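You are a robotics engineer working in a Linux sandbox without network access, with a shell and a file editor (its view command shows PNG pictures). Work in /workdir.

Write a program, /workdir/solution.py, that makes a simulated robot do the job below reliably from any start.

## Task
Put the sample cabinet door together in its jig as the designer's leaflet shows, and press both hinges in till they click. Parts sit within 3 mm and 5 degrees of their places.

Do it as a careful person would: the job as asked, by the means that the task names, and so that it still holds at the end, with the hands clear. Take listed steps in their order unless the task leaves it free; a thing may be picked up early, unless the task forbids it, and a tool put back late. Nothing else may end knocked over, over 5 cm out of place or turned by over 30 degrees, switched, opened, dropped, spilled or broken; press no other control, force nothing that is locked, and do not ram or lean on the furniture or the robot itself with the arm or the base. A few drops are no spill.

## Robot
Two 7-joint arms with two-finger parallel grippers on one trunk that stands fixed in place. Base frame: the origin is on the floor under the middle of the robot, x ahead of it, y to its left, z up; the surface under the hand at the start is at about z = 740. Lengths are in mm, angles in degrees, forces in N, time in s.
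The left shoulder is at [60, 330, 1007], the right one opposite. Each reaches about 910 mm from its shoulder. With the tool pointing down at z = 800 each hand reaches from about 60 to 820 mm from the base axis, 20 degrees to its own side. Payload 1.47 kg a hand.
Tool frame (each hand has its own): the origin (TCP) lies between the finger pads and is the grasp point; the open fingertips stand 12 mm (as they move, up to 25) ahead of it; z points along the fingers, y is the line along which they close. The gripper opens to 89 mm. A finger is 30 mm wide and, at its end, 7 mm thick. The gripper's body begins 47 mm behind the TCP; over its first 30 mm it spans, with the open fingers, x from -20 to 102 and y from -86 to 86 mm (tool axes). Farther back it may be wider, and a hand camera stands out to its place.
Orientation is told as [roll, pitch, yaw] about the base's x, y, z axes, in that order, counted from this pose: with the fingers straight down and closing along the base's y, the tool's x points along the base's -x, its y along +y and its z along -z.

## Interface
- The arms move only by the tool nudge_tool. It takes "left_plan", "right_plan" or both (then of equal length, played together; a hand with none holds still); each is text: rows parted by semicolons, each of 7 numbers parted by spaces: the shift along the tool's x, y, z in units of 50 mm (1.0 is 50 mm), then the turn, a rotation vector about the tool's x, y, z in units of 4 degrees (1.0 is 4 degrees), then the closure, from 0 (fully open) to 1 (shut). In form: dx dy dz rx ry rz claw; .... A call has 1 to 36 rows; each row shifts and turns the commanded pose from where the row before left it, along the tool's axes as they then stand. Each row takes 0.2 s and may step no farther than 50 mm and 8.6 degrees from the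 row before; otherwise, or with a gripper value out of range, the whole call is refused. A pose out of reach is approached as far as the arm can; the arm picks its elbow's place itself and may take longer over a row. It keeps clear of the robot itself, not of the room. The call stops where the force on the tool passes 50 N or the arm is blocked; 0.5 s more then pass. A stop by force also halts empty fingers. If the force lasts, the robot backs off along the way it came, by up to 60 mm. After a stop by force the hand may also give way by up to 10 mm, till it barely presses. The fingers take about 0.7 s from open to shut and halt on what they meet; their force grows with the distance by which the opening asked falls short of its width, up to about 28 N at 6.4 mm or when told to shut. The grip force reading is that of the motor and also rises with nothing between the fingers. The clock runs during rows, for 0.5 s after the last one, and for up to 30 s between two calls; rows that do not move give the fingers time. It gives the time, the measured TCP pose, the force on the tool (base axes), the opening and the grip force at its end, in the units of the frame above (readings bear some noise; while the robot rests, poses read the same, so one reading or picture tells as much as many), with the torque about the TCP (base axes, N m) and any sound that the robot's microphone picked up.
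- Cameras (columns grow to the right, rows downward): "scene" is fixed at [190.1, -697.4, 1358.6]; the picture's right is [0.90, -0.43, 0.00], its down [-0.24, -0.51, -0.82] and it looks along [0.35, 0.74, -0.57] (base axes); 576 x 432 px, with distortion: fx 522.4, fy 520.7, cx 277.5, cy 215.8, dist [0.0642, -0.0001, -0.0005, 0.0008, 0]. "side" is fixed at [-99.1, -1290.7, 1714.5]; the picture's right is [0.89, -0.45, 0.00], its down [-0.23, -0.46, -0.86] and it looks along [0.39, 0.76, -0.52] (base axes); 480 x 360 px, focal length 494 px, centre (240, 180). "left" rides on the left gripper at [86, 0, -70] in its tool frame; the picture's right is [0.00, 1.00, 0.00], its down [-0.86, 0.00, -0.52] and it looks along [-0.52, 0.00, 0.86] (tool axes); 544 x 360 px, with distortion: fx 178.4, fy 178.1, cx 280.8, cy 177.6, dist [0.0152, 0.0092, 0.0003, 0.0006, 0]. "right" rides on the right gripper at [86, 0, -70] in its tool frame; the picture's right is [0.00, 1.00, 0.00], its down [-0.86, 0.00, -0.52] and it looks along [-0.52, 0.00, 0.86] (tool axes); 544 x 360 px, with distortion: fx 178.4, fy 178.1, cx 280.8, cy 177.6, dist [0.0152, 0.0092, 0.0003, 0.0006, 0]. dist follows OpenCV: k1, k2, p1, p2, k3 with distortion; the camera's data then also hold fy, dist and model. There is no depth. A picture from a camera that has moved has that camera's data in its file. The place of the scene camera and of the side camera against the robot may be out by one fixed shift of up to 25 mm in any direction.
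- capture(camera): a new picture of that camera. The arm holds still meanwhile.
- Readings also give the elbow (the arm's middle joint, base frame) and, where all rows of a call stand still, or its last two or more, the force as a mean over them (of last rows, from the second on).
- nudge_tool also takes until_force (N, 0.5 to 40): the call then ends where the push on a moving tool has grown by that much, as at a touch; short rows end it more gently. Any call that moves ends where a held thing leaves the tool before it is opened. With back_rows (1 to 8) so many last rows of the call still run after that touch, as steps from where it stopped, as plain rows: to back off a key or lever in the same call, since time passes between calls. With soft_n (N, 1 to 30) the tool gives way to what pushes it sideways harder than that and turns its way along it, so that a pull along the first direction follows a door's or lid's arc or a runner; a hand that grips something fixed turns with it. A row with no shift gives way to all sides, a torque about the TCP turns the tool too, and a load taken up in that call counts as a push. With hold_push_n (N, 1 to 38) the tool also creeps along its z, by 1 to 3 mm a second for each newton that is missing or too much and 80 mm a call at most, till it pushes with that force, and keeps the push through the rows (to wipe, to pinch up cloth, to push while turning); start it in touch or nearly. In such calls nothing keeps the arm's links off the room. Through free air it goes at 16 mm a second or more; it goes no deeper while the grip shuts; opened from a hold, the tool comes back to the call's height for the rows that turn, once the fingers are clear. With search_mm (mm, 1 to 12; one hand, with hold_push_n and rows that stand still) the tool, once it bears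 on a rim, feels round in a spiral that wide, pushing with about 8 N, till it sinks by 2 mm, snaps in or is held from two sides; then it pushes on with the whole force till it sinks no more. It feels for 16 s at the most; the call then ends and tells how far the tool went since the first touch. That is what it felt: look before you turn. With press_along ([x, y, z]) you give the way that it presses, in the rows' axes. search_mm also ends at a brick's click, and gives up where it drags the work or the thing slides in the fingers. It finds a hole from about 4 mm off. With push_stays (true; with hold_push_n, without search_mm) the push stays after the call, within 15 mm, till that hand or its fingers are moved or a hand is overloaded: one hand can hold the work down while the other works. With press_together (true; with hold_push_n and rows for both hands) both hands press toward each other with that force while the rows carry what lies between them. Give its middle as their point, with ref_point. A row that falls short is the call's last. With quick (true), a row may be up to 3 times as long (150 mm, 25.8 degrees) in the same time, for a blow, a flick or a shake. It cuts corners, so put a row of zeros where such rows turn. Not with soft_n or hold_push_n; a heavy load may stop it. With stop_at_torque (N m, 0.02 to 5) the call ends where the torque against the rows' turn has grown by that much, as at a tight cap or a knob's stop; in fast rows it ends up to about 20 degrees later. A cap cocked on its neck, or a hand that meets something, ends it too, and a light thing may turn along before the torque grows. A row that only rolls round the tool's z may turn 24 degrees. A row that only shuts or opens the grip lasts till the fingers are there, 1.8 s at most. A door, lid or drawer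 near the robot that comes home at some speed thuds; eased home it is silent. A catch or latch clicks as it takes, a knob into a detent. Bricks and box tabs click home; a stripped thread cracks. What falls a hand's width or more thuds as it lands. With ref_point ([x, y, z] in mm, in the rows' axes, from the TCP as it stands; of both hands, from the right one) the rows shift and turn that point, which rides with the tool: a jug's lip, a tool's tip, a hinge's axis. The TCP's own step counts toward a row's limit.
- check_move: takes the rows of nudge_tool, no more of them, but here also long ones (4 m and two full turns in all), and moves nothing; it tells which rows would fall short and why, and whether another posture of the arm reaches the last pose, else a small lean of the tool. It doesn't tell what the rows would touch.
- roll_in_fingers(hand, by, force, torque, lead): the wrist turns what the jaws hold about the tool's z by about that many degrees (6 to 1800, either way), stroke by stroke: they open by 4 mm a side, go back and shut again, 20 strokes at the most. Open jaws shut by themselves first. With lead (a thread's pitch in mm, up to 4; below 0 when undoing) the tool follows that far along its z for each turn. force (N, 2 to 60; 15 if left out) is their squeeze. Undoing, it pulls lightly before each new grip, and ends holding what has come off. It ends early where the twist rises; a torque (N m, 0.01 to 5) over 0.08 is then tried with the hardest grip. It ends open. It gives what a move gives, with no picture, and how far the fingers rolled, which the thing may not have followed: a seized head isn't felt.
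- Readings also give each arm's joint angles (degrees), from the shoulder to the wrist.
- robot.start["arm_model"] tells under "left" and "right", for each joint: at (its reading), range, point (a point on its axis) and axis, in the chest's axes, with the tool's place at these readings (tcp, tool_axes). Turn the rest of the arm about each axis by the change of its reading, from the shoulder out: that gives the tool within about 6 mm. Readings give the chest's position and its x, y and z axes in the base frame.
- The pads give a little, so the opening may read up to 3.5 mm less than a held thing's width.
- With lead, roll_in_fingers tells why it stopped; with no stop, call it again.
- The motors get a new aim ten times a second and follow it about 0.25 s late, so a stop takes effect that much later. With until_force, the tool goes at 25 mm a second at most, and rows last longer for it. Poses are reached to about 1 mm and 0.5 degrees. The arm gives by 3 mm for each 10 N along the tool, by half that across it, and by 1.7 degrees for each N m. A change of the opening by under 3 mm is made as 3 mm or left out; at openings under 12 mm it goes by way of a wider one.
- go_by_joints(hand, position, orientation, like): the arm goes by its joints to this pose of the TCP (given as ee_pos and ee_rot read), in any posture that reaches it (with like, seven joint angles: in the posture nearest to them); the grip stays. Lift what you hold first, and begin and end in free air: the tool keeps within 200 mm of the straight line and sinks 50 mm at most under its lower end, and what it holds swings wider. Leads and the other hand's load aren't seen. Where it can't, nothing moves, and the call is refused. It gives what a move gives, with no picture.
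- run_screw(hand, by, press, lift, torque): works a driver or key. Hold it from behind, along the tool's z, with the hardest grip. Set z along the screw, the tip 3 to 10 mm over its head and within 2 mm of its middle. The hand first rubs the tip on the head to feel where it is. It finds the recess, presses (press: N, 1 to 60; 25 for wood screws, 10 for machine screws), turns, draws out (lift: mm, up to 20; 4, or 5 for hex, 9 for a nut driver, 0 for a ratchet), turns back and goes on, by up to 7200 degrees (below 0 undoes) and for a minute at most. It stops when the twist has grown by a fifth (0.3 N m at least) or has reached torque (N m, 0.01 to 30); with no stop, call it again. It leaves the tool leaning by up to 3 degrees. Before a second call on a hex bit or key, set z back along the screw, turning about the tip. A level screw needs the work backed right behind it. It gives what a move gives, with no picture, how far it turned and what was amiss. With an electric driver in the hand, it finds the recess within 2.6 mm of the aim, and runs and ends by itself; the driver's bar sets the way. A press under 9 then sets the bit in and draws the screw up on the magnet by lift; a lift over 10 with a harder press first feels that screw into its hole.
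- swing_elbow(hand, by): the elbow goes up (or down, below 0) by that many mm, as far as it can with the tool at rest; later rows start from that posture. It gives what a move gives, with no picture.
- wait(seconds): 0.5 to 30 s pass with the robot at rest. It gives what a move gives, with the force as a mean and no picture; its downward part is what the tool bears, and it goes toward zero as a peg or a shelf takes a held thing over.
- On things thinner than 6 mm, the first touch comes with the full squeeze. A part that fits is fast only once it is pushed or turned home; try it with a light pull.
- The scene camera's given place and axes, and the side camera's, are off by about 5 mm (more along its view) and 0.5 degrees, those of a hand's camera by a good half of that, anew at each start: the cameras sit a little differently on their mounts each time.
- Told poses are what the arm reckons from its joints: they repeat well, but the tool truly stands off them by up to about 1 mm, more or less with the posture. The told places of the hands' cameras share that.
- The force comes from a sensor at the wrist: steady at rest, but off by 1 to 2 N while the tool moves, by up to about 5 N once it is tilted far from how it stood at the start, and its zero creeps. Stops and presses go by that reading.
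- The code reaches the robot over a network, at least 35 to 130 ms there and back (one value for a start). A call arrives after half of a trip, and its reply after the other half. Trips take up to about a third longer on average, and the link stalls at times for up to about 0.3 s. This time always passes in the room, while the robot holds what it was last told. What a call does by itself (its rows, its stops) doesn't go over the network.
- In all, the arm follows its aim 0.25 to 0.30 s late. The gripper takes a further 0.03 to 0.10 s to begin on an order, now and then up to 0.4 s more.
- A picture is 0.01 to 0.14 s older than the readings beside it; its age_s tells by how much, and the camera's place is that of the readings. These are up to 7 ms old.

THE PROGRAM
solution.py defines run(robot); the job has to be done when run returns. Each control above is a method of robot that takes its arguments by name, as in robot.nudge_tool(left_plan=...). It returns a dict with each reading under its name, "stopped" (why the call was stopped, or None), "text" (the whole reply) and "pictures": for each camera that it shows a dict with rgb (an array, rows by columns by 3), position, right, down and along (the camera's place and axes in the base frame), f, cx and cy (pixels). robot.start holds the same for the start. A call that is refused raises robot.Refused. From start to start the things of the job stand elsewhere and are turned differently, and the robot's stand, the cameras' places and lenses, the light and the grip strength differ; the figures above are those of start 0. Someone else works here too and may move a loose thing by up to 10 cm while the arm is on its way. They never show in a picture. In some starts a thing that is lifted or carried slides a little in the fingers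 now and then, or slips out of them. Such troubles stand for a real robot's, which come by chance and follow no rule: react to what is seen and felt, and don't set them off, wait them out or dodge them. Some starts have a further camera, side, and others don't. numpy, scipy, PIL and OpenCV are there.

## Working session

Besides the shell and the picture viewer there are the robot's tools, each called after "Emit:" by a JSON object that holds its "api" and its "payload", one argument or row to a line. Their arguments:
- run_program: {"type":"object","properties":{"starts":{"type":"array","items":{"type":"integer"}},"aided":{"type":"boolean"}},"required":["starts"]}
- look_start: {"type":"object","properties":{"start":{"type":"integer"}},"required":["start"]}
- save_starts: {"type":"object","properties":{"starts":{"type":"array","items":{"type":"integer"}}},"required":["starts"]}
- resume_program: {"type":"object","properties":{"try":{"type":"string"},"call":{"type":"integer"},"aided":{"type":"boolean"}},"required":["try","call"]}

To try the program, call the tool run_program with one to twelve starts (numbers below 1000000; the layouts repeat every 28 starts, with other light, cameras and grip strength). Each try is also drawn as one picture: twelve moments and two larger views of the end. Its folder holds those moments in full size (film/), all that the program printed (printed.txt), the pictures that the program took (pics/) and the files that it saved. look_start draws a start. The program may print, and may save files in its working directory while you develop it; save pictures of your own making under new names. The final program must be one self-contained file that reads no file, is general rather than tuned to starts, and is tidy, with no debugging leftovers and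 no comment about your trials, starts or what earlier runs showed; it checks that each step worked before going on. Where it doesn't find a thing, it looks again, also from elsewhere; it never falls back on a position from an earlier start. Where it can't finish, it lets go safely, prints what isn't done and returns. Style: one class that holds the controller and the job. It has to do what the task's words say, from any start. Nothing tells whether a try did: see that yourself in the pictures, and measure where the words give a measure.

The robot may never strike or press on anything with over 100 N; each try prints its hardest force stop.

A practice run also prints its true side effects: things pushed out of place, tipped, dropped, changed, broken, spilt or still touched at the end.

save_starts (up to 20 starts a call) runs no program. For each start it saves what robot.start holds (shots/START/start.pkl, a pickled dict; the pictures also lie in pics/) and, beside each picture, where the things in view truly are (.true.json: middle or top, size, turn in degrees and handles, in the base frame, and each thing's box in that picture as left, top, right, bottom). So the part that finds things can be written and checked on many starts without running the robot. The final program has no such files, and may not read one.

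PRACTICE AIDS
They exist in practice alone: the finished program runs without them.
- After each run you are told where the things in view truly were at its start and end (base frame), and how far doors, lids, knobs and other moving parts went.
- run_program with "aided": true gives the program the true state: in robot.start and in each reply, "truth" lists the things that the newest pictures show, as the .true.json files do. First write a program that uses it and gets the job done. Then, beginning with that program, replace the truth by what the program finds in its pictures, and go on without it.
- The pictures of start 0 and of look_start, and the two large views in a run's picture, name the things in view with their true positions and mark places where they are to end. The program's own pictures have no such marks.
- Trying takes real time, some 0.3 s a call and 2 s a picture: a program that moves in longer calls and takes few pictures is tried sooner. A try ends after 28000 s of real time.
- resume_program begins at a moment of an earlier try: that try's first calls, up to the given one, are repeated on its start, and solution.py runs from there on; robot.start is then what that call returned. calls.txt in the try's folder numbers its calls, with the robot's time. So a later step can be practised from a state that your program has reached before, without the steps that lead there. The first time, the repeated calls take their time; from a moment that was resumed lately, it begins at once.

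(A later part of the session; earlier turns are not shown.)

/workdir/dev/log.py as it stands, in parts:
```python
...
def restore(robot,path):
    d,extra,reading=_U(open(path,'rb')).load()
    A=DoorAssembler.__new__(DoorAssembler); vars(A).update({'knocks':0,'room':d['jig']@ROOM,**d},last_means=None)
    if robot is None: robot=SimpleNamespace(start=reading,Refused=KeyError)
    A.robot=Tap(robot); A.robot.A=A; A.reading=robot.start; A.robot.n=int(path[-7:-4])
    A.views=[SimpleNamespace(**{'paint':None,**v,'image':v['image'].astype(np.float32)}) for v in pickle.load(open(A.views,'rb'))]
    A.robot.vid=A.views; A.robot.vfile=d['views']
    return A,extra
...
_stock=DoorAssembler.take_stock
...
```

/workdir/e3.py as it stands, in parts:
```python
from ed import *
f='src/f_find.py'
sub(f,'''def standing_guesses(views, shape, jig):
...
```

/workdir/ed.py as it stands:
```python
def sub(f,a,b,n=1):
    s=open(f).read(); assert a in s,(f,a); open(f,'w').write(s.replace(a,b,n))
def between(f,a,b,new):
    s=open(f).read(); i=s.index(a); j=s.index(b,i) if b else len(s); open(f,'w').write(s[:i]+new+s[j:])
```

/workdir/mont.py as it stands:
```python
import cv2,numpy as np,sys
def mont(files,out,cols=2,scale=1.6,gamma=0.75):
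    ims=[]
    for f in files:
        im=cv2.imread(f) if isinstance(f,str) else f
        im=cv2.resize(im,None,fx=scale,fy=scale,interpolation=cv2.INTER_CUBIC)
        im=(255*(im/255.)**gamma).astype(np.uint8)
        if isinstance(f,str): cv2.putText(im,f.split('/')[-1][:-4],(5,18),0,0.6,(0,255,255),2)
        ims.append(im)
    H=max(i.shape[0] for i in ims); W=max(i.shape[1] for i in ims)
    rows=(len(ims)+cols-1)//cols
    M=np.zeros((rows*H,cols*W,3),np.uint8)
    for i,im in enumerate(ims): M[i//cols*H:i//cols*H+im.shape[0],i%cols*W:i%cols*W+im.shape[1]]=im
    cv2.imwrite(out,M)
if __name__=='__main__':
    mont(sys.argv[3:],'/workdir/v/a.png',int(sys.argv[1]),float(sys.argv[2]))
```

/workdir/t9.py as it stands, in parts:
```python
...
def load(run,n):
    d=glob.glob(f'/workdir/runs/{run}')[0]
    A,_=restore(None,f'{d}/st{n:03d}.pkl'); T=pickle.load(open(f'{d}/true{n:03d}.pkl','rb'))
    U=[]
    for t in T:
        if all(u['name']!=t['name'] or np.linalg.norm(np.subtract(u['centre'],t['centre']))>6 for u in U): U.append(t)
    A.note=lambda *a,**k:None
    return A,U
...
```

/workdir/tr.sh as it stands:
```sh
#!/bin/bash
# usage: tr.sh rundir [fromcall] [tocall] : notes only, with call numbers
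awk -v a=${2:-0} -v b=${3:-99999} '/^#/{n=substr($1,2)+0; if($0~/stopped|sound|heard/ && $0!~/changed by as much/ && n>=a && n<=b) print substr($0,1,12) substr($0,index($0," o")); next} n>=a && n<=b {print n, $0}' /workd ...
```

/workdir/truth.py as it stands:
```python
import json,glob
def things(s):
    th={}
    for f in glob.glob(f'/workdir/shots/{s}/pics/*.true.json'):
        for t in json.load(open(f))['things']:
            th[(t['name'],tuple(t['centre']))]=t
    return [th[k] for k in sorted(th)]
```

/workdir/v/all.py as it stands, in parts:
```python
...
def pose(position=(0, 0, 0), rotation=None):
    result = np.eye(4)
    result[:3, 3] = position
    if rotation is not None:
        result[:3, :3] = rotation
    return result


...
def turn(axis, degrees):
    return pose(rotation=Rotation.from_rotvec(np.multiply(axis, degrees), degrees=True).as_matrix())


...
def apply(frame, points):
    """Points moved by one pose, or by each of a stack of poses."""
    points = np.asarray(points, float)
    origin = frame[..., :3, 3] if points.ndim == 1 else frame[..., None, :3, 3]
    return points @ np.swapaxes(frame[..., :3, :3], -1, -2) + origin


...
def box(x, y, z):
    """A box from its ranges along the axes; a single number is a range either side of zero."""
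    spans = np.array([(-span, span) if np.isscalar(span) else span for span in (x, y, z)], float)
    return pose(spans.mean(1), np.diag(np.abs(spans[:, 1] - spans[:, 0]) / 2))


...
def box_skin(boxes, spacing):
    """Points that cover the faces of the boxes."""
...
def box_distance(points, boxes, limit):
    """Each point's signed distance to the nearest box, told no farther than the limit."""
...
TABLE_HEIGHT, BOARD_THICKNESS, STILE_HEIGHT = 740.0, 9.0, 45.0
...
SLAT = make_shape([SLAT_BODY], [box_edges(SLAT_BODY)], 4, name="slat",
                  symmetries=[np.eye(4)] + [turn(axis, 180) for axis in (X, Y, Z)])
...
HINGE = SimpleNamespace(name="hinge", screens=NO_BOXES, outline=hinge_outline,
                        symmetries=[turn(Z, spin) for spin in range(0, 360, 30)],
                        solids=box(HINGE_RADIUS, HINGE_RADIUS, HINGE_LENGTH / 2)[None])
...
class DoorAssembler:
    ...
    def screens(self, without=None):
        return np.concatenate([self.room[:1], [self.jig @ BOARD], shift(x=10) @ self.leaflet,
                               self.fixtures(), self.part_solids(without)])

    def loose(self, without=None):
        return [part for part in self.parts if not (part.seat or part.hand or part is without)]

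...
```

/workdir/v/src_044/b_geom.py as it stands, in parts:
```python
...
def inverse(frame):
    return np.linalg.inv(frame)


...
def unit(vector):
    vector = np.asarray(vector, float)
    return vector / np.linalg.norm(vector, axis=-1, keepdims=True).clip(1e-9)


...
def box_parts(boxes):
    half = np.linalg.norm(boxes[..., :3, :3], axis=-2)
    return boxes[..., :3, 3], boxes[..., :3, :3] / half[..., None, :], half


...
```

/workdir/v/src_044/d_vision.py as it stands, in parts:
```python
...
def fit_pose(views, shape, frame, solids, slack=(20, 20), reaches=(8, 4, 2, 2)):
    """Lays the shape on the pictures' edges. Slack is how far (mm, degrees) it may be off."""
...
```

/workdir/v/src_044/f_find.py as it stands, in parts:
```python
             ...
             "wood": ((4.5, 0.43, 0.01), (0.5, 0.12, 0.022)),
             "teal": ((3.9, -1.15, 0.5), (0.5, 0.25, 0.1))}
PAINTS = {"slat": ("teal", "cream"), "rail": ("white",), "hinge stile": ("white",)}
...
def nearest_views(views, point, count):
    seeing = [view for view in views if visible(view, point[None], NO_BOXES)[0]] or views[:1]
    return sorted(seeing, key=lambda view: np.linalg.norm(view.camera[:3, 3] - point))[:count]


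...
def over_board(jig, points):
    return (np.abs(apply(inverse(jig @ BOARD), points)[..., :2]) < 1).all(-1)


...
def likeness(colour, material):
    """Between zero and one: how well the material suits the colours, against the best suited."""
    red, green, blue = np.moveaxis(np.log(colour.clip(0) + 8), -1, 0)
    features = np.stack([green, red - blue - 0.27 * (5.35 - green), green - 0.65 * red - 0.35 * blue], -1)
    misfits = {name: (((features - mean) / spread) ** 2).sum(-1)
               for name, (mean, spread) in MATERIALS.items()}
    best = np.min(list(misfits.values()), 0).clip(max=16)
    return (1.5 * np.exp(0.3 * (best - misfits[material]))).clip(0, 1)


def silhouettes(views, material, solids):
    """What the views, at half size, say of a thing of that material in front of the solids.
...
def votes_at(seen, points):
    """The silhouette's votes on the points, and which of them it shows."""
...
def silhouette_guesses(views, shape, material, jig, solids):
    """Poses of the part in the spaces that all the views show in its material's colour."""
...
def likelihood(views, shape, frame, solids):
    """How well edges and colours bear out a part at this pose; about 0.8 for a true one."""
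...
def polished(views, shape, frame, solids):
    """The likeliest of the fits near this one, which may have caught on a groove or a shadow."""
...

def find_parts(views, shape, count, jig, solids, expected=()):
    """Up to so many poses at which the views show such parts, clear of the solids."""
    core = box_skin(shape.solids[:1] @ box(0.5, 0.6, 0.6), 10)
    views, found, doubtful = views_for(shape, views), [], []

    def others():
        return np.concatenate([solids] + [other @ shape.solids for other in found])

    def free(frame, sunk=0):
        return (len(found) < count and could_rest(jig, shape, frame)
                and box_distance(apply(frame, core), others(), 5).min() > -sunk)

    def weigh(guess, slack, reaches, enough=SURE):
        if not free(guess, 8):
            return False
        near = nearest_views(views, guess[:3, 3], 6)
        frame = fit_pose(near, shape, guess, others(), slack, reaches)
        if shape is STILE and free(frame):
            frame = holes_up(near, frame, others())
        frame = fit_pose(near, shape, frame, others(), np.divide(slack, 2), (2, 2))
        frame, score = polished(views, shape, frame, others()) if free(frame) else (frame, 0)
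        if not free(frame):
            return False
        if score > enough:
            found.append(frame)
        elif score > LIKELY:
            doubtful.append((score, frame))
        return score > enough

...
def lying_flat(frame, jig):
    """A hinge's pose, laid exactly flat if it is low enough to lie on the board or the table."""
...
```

```bash
cd /workdir && python3 - <<'E'
from ed import *
f='src/f_find.py'
sub(f,'''((3.9, -1.15, 0.5), (0.5, 0.25, 0.1))}''','''((3.9, -1.15, 0.5), (0.5, 0.25, 0.1)),
             "glaring teal": ((5.0, -0.42, 0.18), (0.25, 0.15, 0.045))}''')
sub(f,'''    best = np.min(list(misfits.values()), 0).clip(max=16)
''','''    misfits["teal"] = np.minimum(misfits["teal"], misfits["glaring teal"])
    best = np.min(list(misfits.values()), 0).clip(max=16)
''')
E
sed -n 8,18p src/f_find.py; cat > t29.py <<'E'
exec(open('dv.py').read())
import sys
for f in sys.argv[1:]:
    A,_=restore(None,f); t=time.time()
    A.note=lambda *a,**k:None
    _stock(A,A.views)
    true=pickle.load(open(f.replace('/st','/true',1) if 0 else f[:f.rindex('/')]+'/true'+f[f.rindex('/')+3:],'rb')) if os.path.exists(f[:f.rindex('/')]+'/true'+f[f.rindex('/')+3:]) else []
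    err=[min(np.linalg.norm(t_['centre']-p.pose[:3,3]) for t_ in true) for p in A.loose()] if true else []
    print(f[5:],len(A.parts),'%.0fs'%(time.time()-t),'maxerr %.1f'%max(err,default=-1),flush=True)
E
sed -i "s/A.robot.n=int(path\[-7:-4\])/A.robot.n=int(path.split('\/')[-1][2:-4])/" dev/log.py
python3 t29.py runs/047_start56/st{1013,1132,1192,1245,1344}.pkl
```

```text
# Each material's brightness, its warmth beyond that of white in the same shade and its hue, and
# how far these spread.
MATERIALS = {"board": ((4.35, -0.21, 0.002), (0.45, 0.08, 0.014)),
             "glare": ((4.95, -0.08, 0.003), (0.13, 0.05, 0.012)),
             "table": ((5.0, 0.13, 0.007), (0.2, 0.045, 0.009)),
             "white": ((4.95, -0.015, -0.005), (0.35, 0.045, 0.009)),
             "cream": ((4.8, 0.2, 0.02), (0.38, 0.075, 0.015)),
             "wood": ((4.5, 0.43, 0.01), (0.5, 0.12, 0.022)),
             "teal": ((3.9, -1.15, 0.5), (0.5, 0.25, 0.1)),
             "glaring teal": ((5.0, -0.42, 0.18), (0.25, 0.15, 0.045))}
PAINTS = {"slat": ("teal", "cream"), "rail": ("white",), "hinge stile": ("white",)}
047_start56/st1013.pkl 11 13s maxerr 1.3
047_start56/st1132.pkl 11 13s maxerr 0.8
047_start56/st1192.pkl 11 15s maxerr 0.9
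047_start56/st1245.pkl 11 13s maxerr 1.1
047_start56/st1344.pkl 11 12s maxerr 0.9
```

```bash
cd /workdir && W=150 ./tr.sh 047_start56 509 603 | cut -c1-120 | head -70; W=150 ./tr.sh 047_start56 800 912 | cut -c1-120 | head -70
```

```text
509 staged 1.00
509 == checkpoint 509 ['the teal slat of row 2']
509 early slat None None
509 early slat 13.16 13.16
509 plan right slat the teal slat of row 2 13.16 [5.13 1.21 6.83] 20 40.00 [-1. 0. 0. 23.19 36.5 0. ] [0.98 0. ]
519 pick 40.00 0.96 [0.33 -1.66 -1.02] 0.17
521 pick 0 0.93 [0.4 -2. -0.94] 0.14
531 grip1 0.94 [-0.04 -0.44 -0.11 0.28 0.03 -2.17] T[-2.4 -1.3 0.7] tilt 1/0
531 sight 0.82 24 [-1.02 -0.43 -0.28] 0.05
533 grip1 0.94 [-0.03 -0.02 0.02 0.07 0.03 -0.06] T[-2.2 -0.7 0.6] tilt 2/0
533 sight 0.80 47 [-0.68 -0.42 -0.61] 0.05
535 feel 53.00 55.25 [-0.6 -0.2 3.4] [0. 0.] False
537 grip1 0.91 [0.08 0. 0.01 0.05 0.02 -0.04] T[-1.3 -1.4 0.4] tilt 2/1
539 feel 53.25 54.71 [-0.2 0. 1.4] [0. 0.] False
540 feel 50.95 53.50 [-0.5 -0.1 3. ] [0. 0.] False
542 grip1 0.88 [-0.1 -0.02 -0.03 -0.02 0.03 -0.03] T[-1.4 -1. 1.1] tilt 2/1
544 feel 51.50 55.49 [-0.4 0. 3.8] [0. 0.] False
546 grip1 0.92 [0.12 0.06 0.01 0.06 0.02 0.1 ] T[-2. -0.5 0.1] tilt 2/0
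548 feel 53.49 55.38 [-0.4 0.4 1.7] [0. 0.] False
549 feel 51.19 55.07 [-0.6 0.2 4.6] [0. 0.] False
551 grip1 0.94 [0.13 0.06 -0. 0.06 0.01 0.15] T[-1.2 -0.8 0.2] tilt 2/1
553 feel 53.07 54.39 [-0.1 0. 0.4] [0. 0.] False
554 feel 50.77 53.79 [-0.4 -0.6 2.8] [0. 0.] False
555 feel 48.47 53.53 [-0.7 -0.9 4.7] [0. 0.] False
556 feel 48.47 53.39 [-0.8 -0.9 5.1] [0. -0.32] False
557 feel 48.47 53.39 [-0.5 -0.9 5. ] [-0.28 -0.63] False
559 grip1 0.90 [-0.19 -0.11 0.01 -0.05 0.02 -0.25] T[-1.7 -0.8 1. ] tilt 2/1
561 feel 51.39 54.13 [-0.4 -0.4 1.9] [0. 0.] False
562 feel 49.09 53.77 [-1.2 -1. 4.2] [0. 0.] False
563 feel 49.09 53.77 [-0.8 -0.5 3.9] [-0.42 -0.35] False
564 feel 49.09 53.67 [-0.6 -0.7 4.3] [-0.7 -0.35] False
566 grip1 0.90 [-0.06 -0.03 -0.02 -0.07 0.02 -0.04] T[-1.8 -1.2 0.5] tilt 2/1
568 feel 51.67 55.71 [-0.6 -0.2 3.8] [0. 0.] False
570 grip1 0.92 [0.12 0.05 0.01 0.04 0.01 0.13] T[-2.1 -0.6 0.6] tilt 2/1
572 feel 53.71 54.96 [0. 0.1 0.4] [0. 0.] False
573 feel 51.41 54.51 [-0.7 0.5 2.9] [0. 0.] False
574 feel 49.11 53.70 [-0.9 0. 3.8] [0. 0.] False
575 feel 49.11 53.70 [-0.7 -0.2 3.7] [-0.32 0. ] False
577 grip1 0.91 [-0.03 -0.02 0.02 0.01 0.01 -0.05] T[-1.2 -0.6 0.2] tilt 2/1
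580 feel 51.70 55.40 [-0.3 0.1 2.7] [0. 0.] False
581 feel 49.40 55.26 [-0.5 0.3 6.1] [0. 0.] False
583 grip1 0.95 [0.13 0.15 -0.06 0.07 0.04 0.31] T[-1.9 -1. 0.6] tilt 2/1
585 feel 53.26 54.38 [-0.2 0.3 -0.1] [0. 0.] False
586 feel 50.96 53.94 [-0.5 -0.5 2.7] [0. 0.] False
587 feel 48.66 53.57 [-1. -1.1 4.3] [0. 0.] False
588 feel 48.66 53.48 [-0.8 -1.5 4.7] [-0.35 -0.39] False
589 feel 48.66 52.98 [0. 0. 4.5] [-0.63 -0.91] False
591 grip1 0.85 [-0.16 -0.17 0.03 -0.06 0.01 -0.37] T[-2.2 -1.2 0.1] tilt 2/1
593 feel 50.98 54.62 [-0.2 0.5 3.7] [0. 0.] False
593 left 54.62
603 SETBACK
800 jig moved [-4.13 0.04 0.13 0. 0. 0.01] [0.78 0.78]
800 == checkpoint 800 stock
800 in seat the teal slat of row 2 0.44
800 stock [('hinge stile', ([453., -228., 772.]), ([0., 0.])), ('slat', ([533., 330., 768.]), ([0. , 5.87])), ('slat', (
800 stocked 12 6s
800 == checkpoint 800 ['the teal slat of row 2']
800 early slat None None
800 early slat 15.29 15.29
800 plan left slat the teal slat of row 2 15.29 [6.51 2.03 6.76] 20 40.00 [-1. 0. -0. 22.79 -48.67 -0. ] [0.97 0. ]
805 pick 40.00 0.95 [-0.28 2.04 -2.32] 0.23
807 pick 0 0.97 [-0.82 2.58 -5.7 ] -0.32
819 grip1 1.01 [-1.72 -1.99 0.77 0.16 -0. -0.26] T[-5.3 4.3 -0.4] tilt 0/0
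819 sight 0.62 19 [0.5 0.83 -0.06] -0.00
821 grip1 0.98 [-0.18 -0.53 0.03 -0. -0. -0.21] T[-5.4 5.7 -0.8] tilt 0/0
821 sight 0.52 25 [0.51 0.83 -0.07] -0.00
823 feel 53.00 55.14 [-0.4 -0.2 2.9] [0. 0.] False
824 feel 50.70 54.98 [-0.7 0.3 5.5] [0. 0.] False
826 grip1 0.96 [0.16 0.43 -0.19 -0.11 -0. 0.19] T[-5.5 4.9 0.2] tilt 1/1
828 feel 52.98 55.27 [-0.4 0.4 3.2] [0. 0.] False
830 grip1 0.99 [0.01 0.01 -0.01 -0.04 0.01 0.03] T[-5.4 5.4 0.2] tilt 0/0
832 feel 53.27 55.24 [-0.2 -0.1 2. ] [0. 0.] False
833 feel 50.97 55.11 [-0.5 0.5 6.2] [0. 0.] False
835 grip1 0.97 [0.05 0.07 -0.02 -0.01 0.02 0.04] T[-4.5 5. 0.1] tilt 1/1
837 feel 53.11 55.26 [-0.2 0.4 2.3] [0. 0.] False
838 feel 50.81 55.13 [-0.8 1. 6. ] [0. 0.] False
839 feel 50.81 55.23 [-0.7 0.8 6. ] [-0.28 0.35] False
840 feel 50.81 54.89 [-0.3 0.2 4.5] [-0.28 0.63] False
842 grip1 1.03 [0.01 0.07 -0.02 -0.02 0.02 0.03] T[-5.1 4.8 -0.2] tilt 1/1
844 feel 52.89 55.10 [-0.3 0.6 2.8] [0. 0.] False
845 feel 50.59 54.99 [-0.9 0.9 5.7] [0. 0.] False
846 feel 50.59 54.89 [-0.5 0.3 5.6] [-0.31 0.31] False
848 grip1 1.01 [-0.02 -0.13 -0.01 -0.02 0.01 -0.09] T[-5.2 5.5 -0.2] tilt 0/0
850 feel 52.89 55.19 [0.2 0. 1.2] [0. 0.] False
851 feel 50.59 54.94 [-0.6 0.5 4.2] [0. 0.] False
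853 grip1 1.03 [0.03 0.15 -0.01 -0.01 0.01 0.04] T[-4.6 5.1 0.1] tilt 0/0
855 feel 52.94 55.55 [-0.2 -0.2 2.8] [0. 0.] False
856 feel 50.64 55.42 [-0.9 0.3 6.2] [0. 0.] False
857 feel 50.64 55.42 [-0.8 0.2 6.2] [-0.31 0. ] False
858 feel 50.64 55.32 [-0.5 0.3 6.3] [-0.59 0. ] False
860 grip1 0.98 [-0.03 -0.12 -0.01 -0.03 0.01 -0.05] T[-4.5 4.6 -0.3] tilt 1/1
862 feel 53.32 55.71 [0.3 0. -0.2] [0. 0.] False
863 feel 51.02 54.94 [-0.3 -0.3 2.9] [0. 0.] False
864 feel 48.72 54.47 [-0.6 -0.2 5.2] [0. 0.] False
866 grip1 1.03 [0.11 0.38 -0.03 0. 0.01 0.16] T[-4.6 4.7 -0.2] tilt 1/1
875 grip2 0.74 [3.78 4.65 -0.92 -0.05 0.45 -0.19] T[-0.7 0.6 -1.1] tilt 1/1
877 feel 52.47 59.01 [-1. 1.5 6.1] [0. 0.] False
878 feel 52.47 55.53 [0. -0.4 2.2] [-0.35 0.52] False
879 feel 50.17 55.24 [0. -0.4 3.4] [-0.35 0.52] False
881 grip1 1.03 [-3.84 -3.84 0.65 0.02 -0.01 0.5 ] T[-4.8 4. -0.3] tilt 1/1
886 grip2 0.78 [-0.07 0.55 0.25 0.03 0.11 0.14] T[-1.2 1.1 -1.2] tilt 1/1
888 feel 53.24 62.30 [0.2 0.2 0.4] [0. 0.] True
890 grip1 1.05 [-3.6 -3.94 0.86 0.02 -0.01 0.32] T[-4.9 4.6 0.2] tilt 0/0
895 grip2 0.84 [0.03 0.37 0.21 0.04 -0.02 -0.31] T[-0.9 0.7 -0.7] tilt 0/0
897 feel 60.30 61.00 [0.2 0. 0.3] [0. 0.] False
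898 feel 58.00 58.90 [0.1 -0.1 -0.2] [0. 0.] False
899 feel 55.70 56.08 [0. 0. 0.2] [0. 0.] False
900 feel 53.40 53.91 [0.1 0. -0.2] [0. 0.] False
901 feel 51.10 51.42 [0.2 0.1 0.2] [0. 0.] False
902 feel 48.80 49.06 [0.1 0.2 0.2] [0. 0.] False
903 feel 23.80 24.85 [0.1 -0.3 0.2] [0. 0.] False
904 feel 8 8.25 [-0.1 -0.1 0.1] [0. 0.] False
905 feel 5.70 6.15 [0. -0.1 0.3] [0. 0.] False
906 feel 3.40 4.35 [-0.3 -0.2 0.6] [0. 0.] False
907 feel 1.10 1.95 [0. -0.4 0.1] [0. 0.] False
908 feel -1.20 -0.49 [-0.1 0. 0.3] [0. 0.] False
908 left -0.49
911 == checkpoint 911 ['the teal slat of row 2']
```

```bash
cd /workdir && sed -n 538,556p src/f_find.py; grep -n "def fit_pose" -A32 src/d_vision.py | cut -d- -f2-; grep -n "lying_flat" src/*.py | cut -c1-150; cat > t28.py <<'E'
exec(open('dv.py').read())
A,_=restore(None,'runs/047_start56/st1192.pkl')
A.parts=[p for p in A.parts if p.shape is not SLAT or p.seat]
S=A.screens()
T=pose((718,156.5,753))@turn(Z,15)@turn(Y,90)
O=silhouettes(A.views,'teal',S)
pts=apply(T,[(0,y,z) for y in range(-60,61,20) for z in (-10,0,10)])
for o in O:
    v,s=votes_at(o,pts); print(o.view.hand,s.mean().round(1),v.mean().round(2),end=' | ')
for g in itertools.islice(silhouette_guesses(A.views,SLAT,'teal',A.jig,S),0,50,7):
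    near=nearest_views(A.views,g[:3,3],6); F=fit_pose(near,SLAT,g,S,(8,10),(4,3)); F=fit_pose(near,SLAT,F,S,(4,5),(2,2))
    print('\n',g[:3,3],g[:3,0],F[:3,3],likelihood(A.views,SLAT,F,S),box_distance(apply(F,box_skin(SLAT.solids[:1] @ box(0.5, 0.6, 0.6), 10)),S,5).min())
E
python3 t28.py
```

```text
            red, _, blue = colours(view, project(view, points)).clip(0).T
            steel = blue / (red + 12)
            contrast = np.percentile(steel[len(rim):], 90) - np.percentile(steel[:len(rim)], 65)
            signs[index] = np.clip(contrast / 0.08 - 1.5, -1, 1) * min(1, (size - 6) / 4)
    return signs


def lying_flat(frame, jig):
    """A hinge's pose, laid exactly flat if it is low enough to lie on the board or the table."""
    height = apply(inverse(jig), frame[:3, 3])[2] - HINGE_RADIUS
    floor = 0 if over_board(jig, frame[:3, 3]) else -BOARD_THICKNESS
    if height > 2.5 or abs(frame[2, 2]) > 0.4:
        return frame
    axis = unit(frame[:3, 2] * (1, 1, 0))
    across = unit(np.cross(frame[:3, 1], axis))
    return pose(frame[:3, 3] + (floor - height) * Z, np.c_[across, np.cross(axis, across), axis])
123:def fit_pose(views, shape, frame, solids, slack=(20, 20), reaches=(8, 4, 2, 2)):
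    """Lays the shape on the pictures' edges. Slack is how far (mm, degrees) it may be off."""
    start = frame
    sigma = np.r_[np.broadcast_to(slack[0], 3), np.radians(np.broadcast_to(slack[1], 3))]
    for reach in reaches:
        matches = [shape_matches(view, shape, frame, solids, reach) for view in views]
        points, slopes, offsets, weights = map(np.concatenate, zip(*matches))
        frame = twisted(frame, robust_step(twist_slopes(frame, points, slopes), offsets, weights,
                                           reach / 2, twist_between(frame, start), sigma))
    return frame


def support(views, shape, frame, solids, tolerance=1.0):
    """The share of the shape's visible edge points that lie on edges, and their number."""
    matches = [shape_matches(view, shape, frame, solids, 2) for view in views]
    _, _, offsets, weights = map(np.concatenate, zip(*matches))
    hits = ((np.abs(offsets) < tolerance) * (2 * weights).clip(0, 1)).max(1, initial=0)
    return hits.sum() / max(len(hits), 20), len(hits)


def calibrate(views, shape, frame, solids):
    """Fits a fixed shape together with the way each hand's camera sits on its mount.

    The shape settles how the cameras are turned, the open fingers how they are shifted.
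    """
    mounts, start = dict.fromkeys(HANDS, CAMERA_MOUNT), frame
    fingers, directions = edge_samples(np.r_[FINGER_OUTLINE, FINGER_OUTLINE * (1, -1, 1)], 3)
    sigma = np.r_[[20, 20, 2], np.radians([0.1, 0.1, 3]), np.tile([3] * 3 + [0.005] * 3, 2)]
    for stage, reach in enumerate((8, 6, 4, 6, 4, 3, 2, 2)):
        rows = []
        for view in views:
            view.camera = view.tool @ mounts[view.hand]
            matches = [(1, *shape_matches(view, shape, frame, solids, reach))]
src/f_find.py:545:def lying_flat(frame, jig):
src/o_handle.py:42:        return lying_flat(frame, self.jig) if part.shape is HINGE else frame, score
src/p_job.py:25:                shape=shape, pose=lying_flat(frame, self.jig) if shape is HINGE else frame,
left 1.0 1.0 | left 1.0 1.0 | left 0.4 0.38 | left 1.0 1.0 | right 0.7 0.67 | right 0.0 0.0 | right 0.0 0.0 | right 0.0 0.0 | right 0.0 0.0 | right 1.0 1.0 | right 0.0 0.0 | right 1.0 0.95 | right 0.0 0.0 | right 0.0 0.0 | right 0.0 0.0 | right 0.0 0.0 | right 0.0 0.0 | right 1.0 1.0 | left 0.7 0.71 | left 0.0 0.0 | left 0.3 0.33 | left 1.0 1.0 | left 0.0 0.0 | left 1.0 1.0 | 
 [716.11 154.76 764.51] [ 0.1   0.07 -0.99] [718.12 156.69 751.46] 0.8961994469731669 -1.027547

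 [712.12 152.71 765.93] [-0.4  -0.16  0.9 ] [716.83 156.06 751.2 ] 0.87812296716779 -1.2038239

 [711.67 150.63 773.57] [ 0.46  0.29 -0.84] [717.32 155.7  750.35] 0.6664426449571311 -4.48381

 [711.27 149.82 771.66] [ 0.21  0.25 -0.95] [716.83 156.1  751.19] 0.8762129834384278 -1.2676735

 [715.22 157.87 762.27] [-0.04  0.06  1.  ] [718.11 156.67 751.46] 0.8963462173376443 -1.0041047

 [708.99 143.71 780.15] [ 0.61  0.33 -0.72] [714.33 153.87 763.71] 0.3400185272163522 -4.187919

 [706.93 147.94 785.65] [ 0.25  0.43 -0.87] [714.81 156.29 761.7 ] 0.3316887207180544 -4.2999125
```

```bash
cd /workdir && python3 - <<'E'
from ed import *
f='src/f_find.py'
between(f,'def lying_flat(frame, jig):',None,'')
s=open(f).read().rstrip('\n')+'\n'; open(f,'w').write(s)
sub(f,'def find_parts(','''def settled(views, shape, frame, jig, solids):
    """The pose of a hinge or a slat laid exactly flat, if it is low enough to lie on the ground."""
    floor = 0 if over_board(jig, frame[:3, 3]) else -BOARD_THICKNESS
    height = apply(inverse(jig), frame[:3, 3])[2] - box_parts(shape.solids[0])[2][0]
    middle, along = frame[:3, 3] + (floor - height) * Z, unit(frame[:3, 2] * (1, 1, 0))
    if shape is HINGE and height < 2.5 and abs(frame[2, 2]) < 0.4:
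        across = unit(np.cross(frame[:3, 1], along))
        return pose(middle, np.c_[across, np.cross(along, across), along])
    if shape is SLAT and height < floor + 1.5 and abs(frame[2, 0]) > 0.995:
        up = np.sign(frame[2, 0]) * Z
        return fit_pose(views, shape, pose(middle, np.c_[up, np.cross(along, up), along]), solids,
                        ((0.01, 4, 4), (3, 0.01, 0.01)), (3, 2, 2))
    return frame


def find_parts(''')
sub(f,'''        frame = fit_pose(near, shape, frame, others(), np.divide(slack, 2), (2, 2))
        frame, score = polished(views, shape, frame, others()) if free(frame) else (frame, 0)
        if not free(frame):
''','''        frame = fit_pose(near, shape, frame, others(), np.divide(slack, 2), (2, 2))
        frame, score = polished(views, shape, frame, others()) if free(frame, 3) else (frame, 0)
        frame = settled(near, shape, frame, jig, others())
        if not free(frame):
''')
sub('src/o_handle.py','return lying_flat(frame, self.jig) if part.shape is HINGE else frame, score','return settled(views, part.shape, frame, self.jig, screens), score')
sub('src/p_job.py','''                shape=shape, pose=lying_flat(frame, self.jig) if shape is HINGE else frame,
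                views=nearest_views(self.views, frame[:3, 3], 3), signs=sum(signs[:1], np.zeros(2)),
                hand=None, grip=None, width=None, seat=None, pressed=False, handy=False, refuted=False))''','''                shape=shape, pose=frame, views=nearest_views(self.views, frame[:3, 3], 3),
                signs=sum(signs[:1], np.zeros(2)), hand=None, grip=None, width=None, seat=None,
                pressed=False, handy=False, refuted=False))''')
E
grep -n "def unit" -A4 src/b_geom.py; python3 t29.py runs/047_start56/st{1013,1132,1192,1245,1344}.pkl runs/044_start73/st*.pkl runs/044_start7[048]/st*.pkl
```

```text
32:def unit(vector):
33-    vector = np.asarray(vector, float)
34-    return vector / np.linalg.norm(vector, axis=-1, keepdims=True).clip(1e-9)
35-
36-
047_start56/st1013.pkl 12 5s maxerr 2.3
047_start56/st1132.pkl 12 1s maxerr 1.6
047_start56/st1192.pkl 12 4s maxerr 1.7
047_start56/st1245.pkl 11 13s maxerr 1.1
047_start56/st1344.pkl 12 3s maxerr 1.2
044_start73/st030.pkl 10 19s maxerr 1.4
044_start73/st159.pkl 12 2s maxerr 4.5
044_start73/st213.pkl 12 1s maxerr 4.8
044_start73/st321.pkl 12 2s maxerr 1.8
044_start73/st407.pkl 11 9s maxerr 1.1
044_start73/st665.pkl 12 2s maxerr 1.0
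044_start73/st751.pkl 12 1s maxerr 3.4
044_start70/st032.pkl 12 4s maxerr 2.0
044_start70/st199.pkl 12 1s maxerr 2.3
044_start70/st247.pkl 12 2s maxerr 2.6
044_start70/st630.pkl 12 1s maxerr 0.7
044_start74/st029.pkl 12 4s maxerr 1.5
044_start74/st181.pkl 12 2s maxerr 1.3
044_start74/st232.pkl 12 2s maxerr 1.3
044_start74/st281.pkl 12 1s maxerr 1.6
044_start78/st030.pkl 12 5s maxerr 1.2
044_start78/st170.pkl 12 2s maxerr 1.7
044_start78/st209.pkl 12 1s maxerr 1.3
044_start78/st248.pkl 12 1s maxerr 1.4
044_start78/st288.pkl 12 1s maxerr 1.3
044_start78/st327.pkl 12 1s maxerr 1.3
044_start78/st450.pkl 11 8s maxerr 2.4
044_start78/st591.pkl 11 10s maxerr 1.3
044_start78/st795.pkl 12 0s maxerr 1.0
```

```bash
cd /workdir && grep -h "stocked" runs/044_start78/trace.txt | tr '\n' ' '; cat > t30.py <<'E'
exec(open('dv.py').read())
import sys
_set=settled
def settled(views,shape,frame,jig,solids):
    out=_set(views,shape,frame,jig,solids)
    if shape is SLAT and VERB:
        l=likelihood(A.views,shape,frame,solids)
        core=box_skin(shape.solids[:1] @ box(0.5, 0.6, 0.6), 10)
        if l>0.35 and abs(frame[2,0])>0.5: print('  ',frame[:3,3],frame[2,:2],'%.2f'%l,'->',out[:3,3],'%.2f'%likelihood(A.views,shape,out,solids),'%.1f %.1f'%(box_distance(apply(frame,core),solids,5).min(),box_distance(apply(out,core),solids,5).min()))
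    return out
VERB=1
for f in sys.argv[1:]:
    A,_=restore(None,f); print(f,A.jig[:3,3])
    A.note=lambda *a,**k:None
    _stock(A,A.views)
    true=pickle.load(open(f[:f.rindex('/')]+'/true'+f[f.rindex('/')+3:],'rb'))
    for t in true:
        if min(np.linalg.norm(t['centre']-p.pose[:3,3]) for p in A.parts)>6: print('MISSED',t['name'],t['centre'],t.get('tilt'),t['yaw'])
E
python3 t30.py runs/047_start56/st1245.pkl runs/044_start73/st407.pkl runs/044_start78/st{450,591}.pkl 2>&1 | uniq | cut -c1-130 | head -70
```

```text
   > stocked 12 7s    > stocked 12 2s    > stocked 12 2s    > stocked 12 1s    > stocked 12 1s    > stocked 12 1s    > stocked 12 4s    > stocked 12 8s    > stocked 12 0s runs/047_start56/st1245.pkl [611.39  19.89 748.92]
   [716.71 156.5  750.8 ] [0.99 0.01] 0.88 -> [716.71 156.5  750.8 ] 0.88 -2.0 -2.0
   [717.56 156.24 752.22] [0.99 0.01] 0.90 -> [717.56 156.24 752.22] 0.90 -0.7 -0.7
   [717.56 156.19 752.26] [0.99 0.01] 0.90 -> [717.56 156.19 752.26] 0.90 -0.7 -0.7
   [717.39 155.7  749.73] [-0.92  0.03] 0.84 -> [717.39 155.7  749.73] 0.84 -4.4 -4.4
   [717.   156.2  750.22] [-0.98  0.01] 0.86 -> [717.   156.2  750.22] 0.86 -3.4 -3.4
   [716.7  156.47 750.85] [-0.99  0.01] 0.88 -> [716.7  156.47 750.85] 0.88 -1.9 -1.9
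   [717.56 156.25 752.22] [-0.99  0.01] 0.90 -> [717.56 156.25 752.22] 0.90 -0.7 -0.7
   [717.55 156.19 752.27] [-0.99  0.01] 0.90 -> [717.55 156.19 752.27] 0.90 -0.7 -0.7
   [712.43 152.84 762.82] [0.51 0.05] 0.37 -> [712.43 152.84 762.82] 0.37 0.5 0.5
   [716.88 155.8  750.15] [0.96 0.02] 0.84 -> [716.88 155.8  750.15] 0.84 -4.4 -4.4
   [717.39 155.89 752.78] [ 0.99 -0.01] 0.91 -> [717.39 155.89 752.78] 0.91 -0.2 -0.2
   [717.32 155.81 752.95] [ 0.99 -0.01] 0.92 -> [717.32 155.81 752.95] 0.92 -0.1 -0.1
   [718.44 155.39 752.55] [0.74 0.14] 0.51 -> [718.44 155.39 752.55] 0.51 -4.1 -4.1
   [716.6  156.31 751.14] [ 0.99 -0.01] 0.88 -> [716.6  156.31 751.14] 0.88 -1.6 -1.6
   [717.56 156.25 752.2 ] [ 0.99 -0.01] 0.90 -> [717.56 156.25 752.2 ] 0.90 -0.7 -0.7
   [716.95 156.32 750.34] [ 0.99 -0.01] 0.89 -> [716.95 156.32 750.34] 0.89 -3.0 -3.0
   [717.44 155.78 749.47] [ 0.93 -0.02] 0.84 -> [717.44 155.78 749.47] 0.84 -4.3 -4.3
   [717.56 156.21 752.22] [-0.99 -0.01] 0.90 -> [717.56 156.21 752.22] 0.90 -0.7 -0.7
   [717.46 155.91 752.63] [-0.99 -0.01] 0.91 -> [717.46 155.91 752.63] 0.91 -0.4 -0.4
   [717.42 155.91 752.71] [-0.99 -0.01] 0.91 -> [717.42 155.91 752.71] 0.91 -0.3 -0.3
   [714.69 156.59 755.81] [-0.91  0.13] 0.49 -> [714.69 156.59 755.81] 0.49 -4.1 -4.1
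   [717.38 155.87 752.8 ] [ 0.99 -0.01] 0.91 -> [717.38 155.87 752.8 ] 0.91 -0.3 -0.3
   [717.48 156.1  752.49] [-0.99  0.01] 0.91 -> [717.48 156.1  752.49] 0.91 -0.4 -0.4
   [717.4  156.06 752.66] [-0.99  0.01] 0.92 -> [717.4  156.06 752.66] 0.92 -0.1 -0.1
   [717.3  155.81 753.02] [-0.99  0.02] 0.92 -> [717.3  155.81 753.02] 0.92 -0.1 -0.1
   [716.42 155.97 751.7 ] [-0.99  0.01] 0.89 -> [716.42 155.97 751.7 ] 0.89 -0.8 -0.8
   [717.56 156.26 752.2 ] [-0.99  0.01] 0.90 -> [717.56 156.26 752.2 ] 0.90 -0.8 -0.8
   [717.56 156.21 752.24] [-0.99  0.01] 0.90 -> [717.56 156.21 752.24] 0.90 -0.7 -0.7
   [717.4  155.79 749.55] [0.93 0.02] 0.84 -> [717.4  155.79 749.55] 0.84 -4.4 -4.4
   [717.02 156.17 750.28] [0.98 0.01] 0.88 -> [717.02 156.17 750.28] 0.88 -3.3 -3.3
MISSED beadboard slat [717.0, 155.0, 753.0] 90 -75.0
runs/044_start73/st407.pkl [665.24  20.32 749.11]
   [557.95  -5.12 751.95] [-1.    0.01] 0.62 -> [557.62  -5.38 753.02] 0.57 0.4 2.0
   [474.55 258.69 773.39] [-0.67 -0.32] 0.37 -> [474.55 258.69 773.39] 0.37 5.0 5.0
   [466.64 282.11 763.88] [ 0.71 -0.23] 0.38 -> [466.64 282.11 763.88] 0.38 4.6 4.6
MISSED beadboard slat [603.0, -8.0, 757.0] 82 102.0
runs/044_start78/st450.pkl [514.79 -29.62 748.91]
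   [326.07 238.69 756.32] [0.87 0.06] 0.37 -> [326.07 238.69 756.32] 0.37 5.0 5.0
   [324.92 244.54 754.4 ] [0.86 0.  ] 0.40 -> [324.92 244.54 754.4 ] 0.40 5.0 5.0
MISSED beadboard slat [596.0, 50.0, 769.0] 0 -91.0
runs/044_start78/st591.pkl [514.78 -29.55 748.79]
   [325.03 252.97 754.12] [0.85 0.01] 0.37 -> [325.03 252.97 754.12] 0.37 5.0 5.0
   [327.39 237.83 758.39] [-0.86 -0.11] 0.36 -> [327.39 237.83 758.39] 0.36 5.0 5.0
   [324.96 237.04 754.16] [ 0.86 -0.01] 0.38 -> [324.96 237.04 754.16] 0.38 5.0 5.0
   [324.91 234.44 754.13] [0.85 0.  ] 0.38 -> [324.91 234.44 754.13] 0.38 5.0 5.0
MISSED beadboard slat [579.0, 354.0, 757.0] 100 -40.0
```

```bash
cd /workdir && ls && wc -l src/* && cat t29.py t30.py
```

```text
__pycache__
build.sh
dev
dv.py
e1.py
e2.py
e3.py
e4.py
ed.py
final.py
geo.py
meas.py
mont.py
pics
rs.sh
runs
sb.sh
seg.sh
shots
solution.py
src
start0
t1.py
t10.py
t11.py
t12.py
t13.py
t14.py
t2.py
t20.py
t21.py
t22.py
t23.py
t24.py
t25.py
t26.py
t27.py
t28.py
t29.py
t3.py
t30.py
t4.py
t5.py
t6.py
t7.py
t8.py
t9.py
tr.sh
trace.txt
truth.py
v
    18 src/a_const.py
   175 src/b_geom.py
   144 src/c_arm.py
   181 src/d_vision.py
    86 src/e_shapes.py
   558 src/f_find.py
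    97 src/g_grips.py
    51 src/h_seats.py
   392 src/m_control.py
   208 src/n_plan.py
   129 src/o_handle.py
    88 src/p_job.py
   228 src/q_hands.py
   187 src/r_job.py
  2542 total
exec(open('dv.py').read())
import sys
for f in sys.argv[1:]:
    A,_=restore(None,f); t=time.time()
    A.note=lambda *a,**k:None
    _stock(A,A.views)
    true=pickle.load(open(f.replace('/st','/true',1) if 0 else f[:f.rindex('/')]+'/true'+f[f.rindex('/')+3:],'rb')) if os.path.exists(f[:f.rindex('/')]+'/true'+f[f.rindex('/')+3:]) else []
    err=[min(np.linalg.norm(t_['centre']-p.pose[:3,3]) for t_ in true) for p in A.loose()] if true else []
    print(f[5:],len(A.parts),'%.0fs'%(time.time()-t),'maxerr %.1f'%max(err,default=-1),flush=True)
exec(open('dv.py').read())
import sys
_set=settled
def settled(views,shape,frame,jig,solids):
    out=_set(views,shape,frame,jig,solids)
    if shape is SLAT and VERB:
        l=likelihood(A.views,shape,frame,solids)
        core=box_skin(shape.solids[:1] @ box(0.5, 0.6, 0.6), 10)
        if l>0.35 and abs(frame[2,0])>0.5: print('  ',frame[:3,3],frame[2,:2],'%.2f'%l,'->',out[:3,3],'%.2f'%likelihood(A.views,shape,out,solids),'%.1f %.1f'%(box_distance(apply(frame,core),solids,5).min(),box_distance(apply(out,core),solids,5).min()))
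    return out
VERB=1
for f in sys.argv[1:]:
    A,_=restore(None,f); print(f,A.jig[:3,3])
    A.note=lambda *a,**k:None
    _stock(A,A.views)
    true=pickle.load(open(f[:f.rindex('/')]+'/true'+f[f.rindex('/')+3:],'rb'))
    for t in true:
        if min(np.linalg.norm(t['centre']-p.pose[:3,3]) for p in A.parts)>6: print('MISSED',t['name'],t['centre'],t.get('tilt'),t['yaw'])
```

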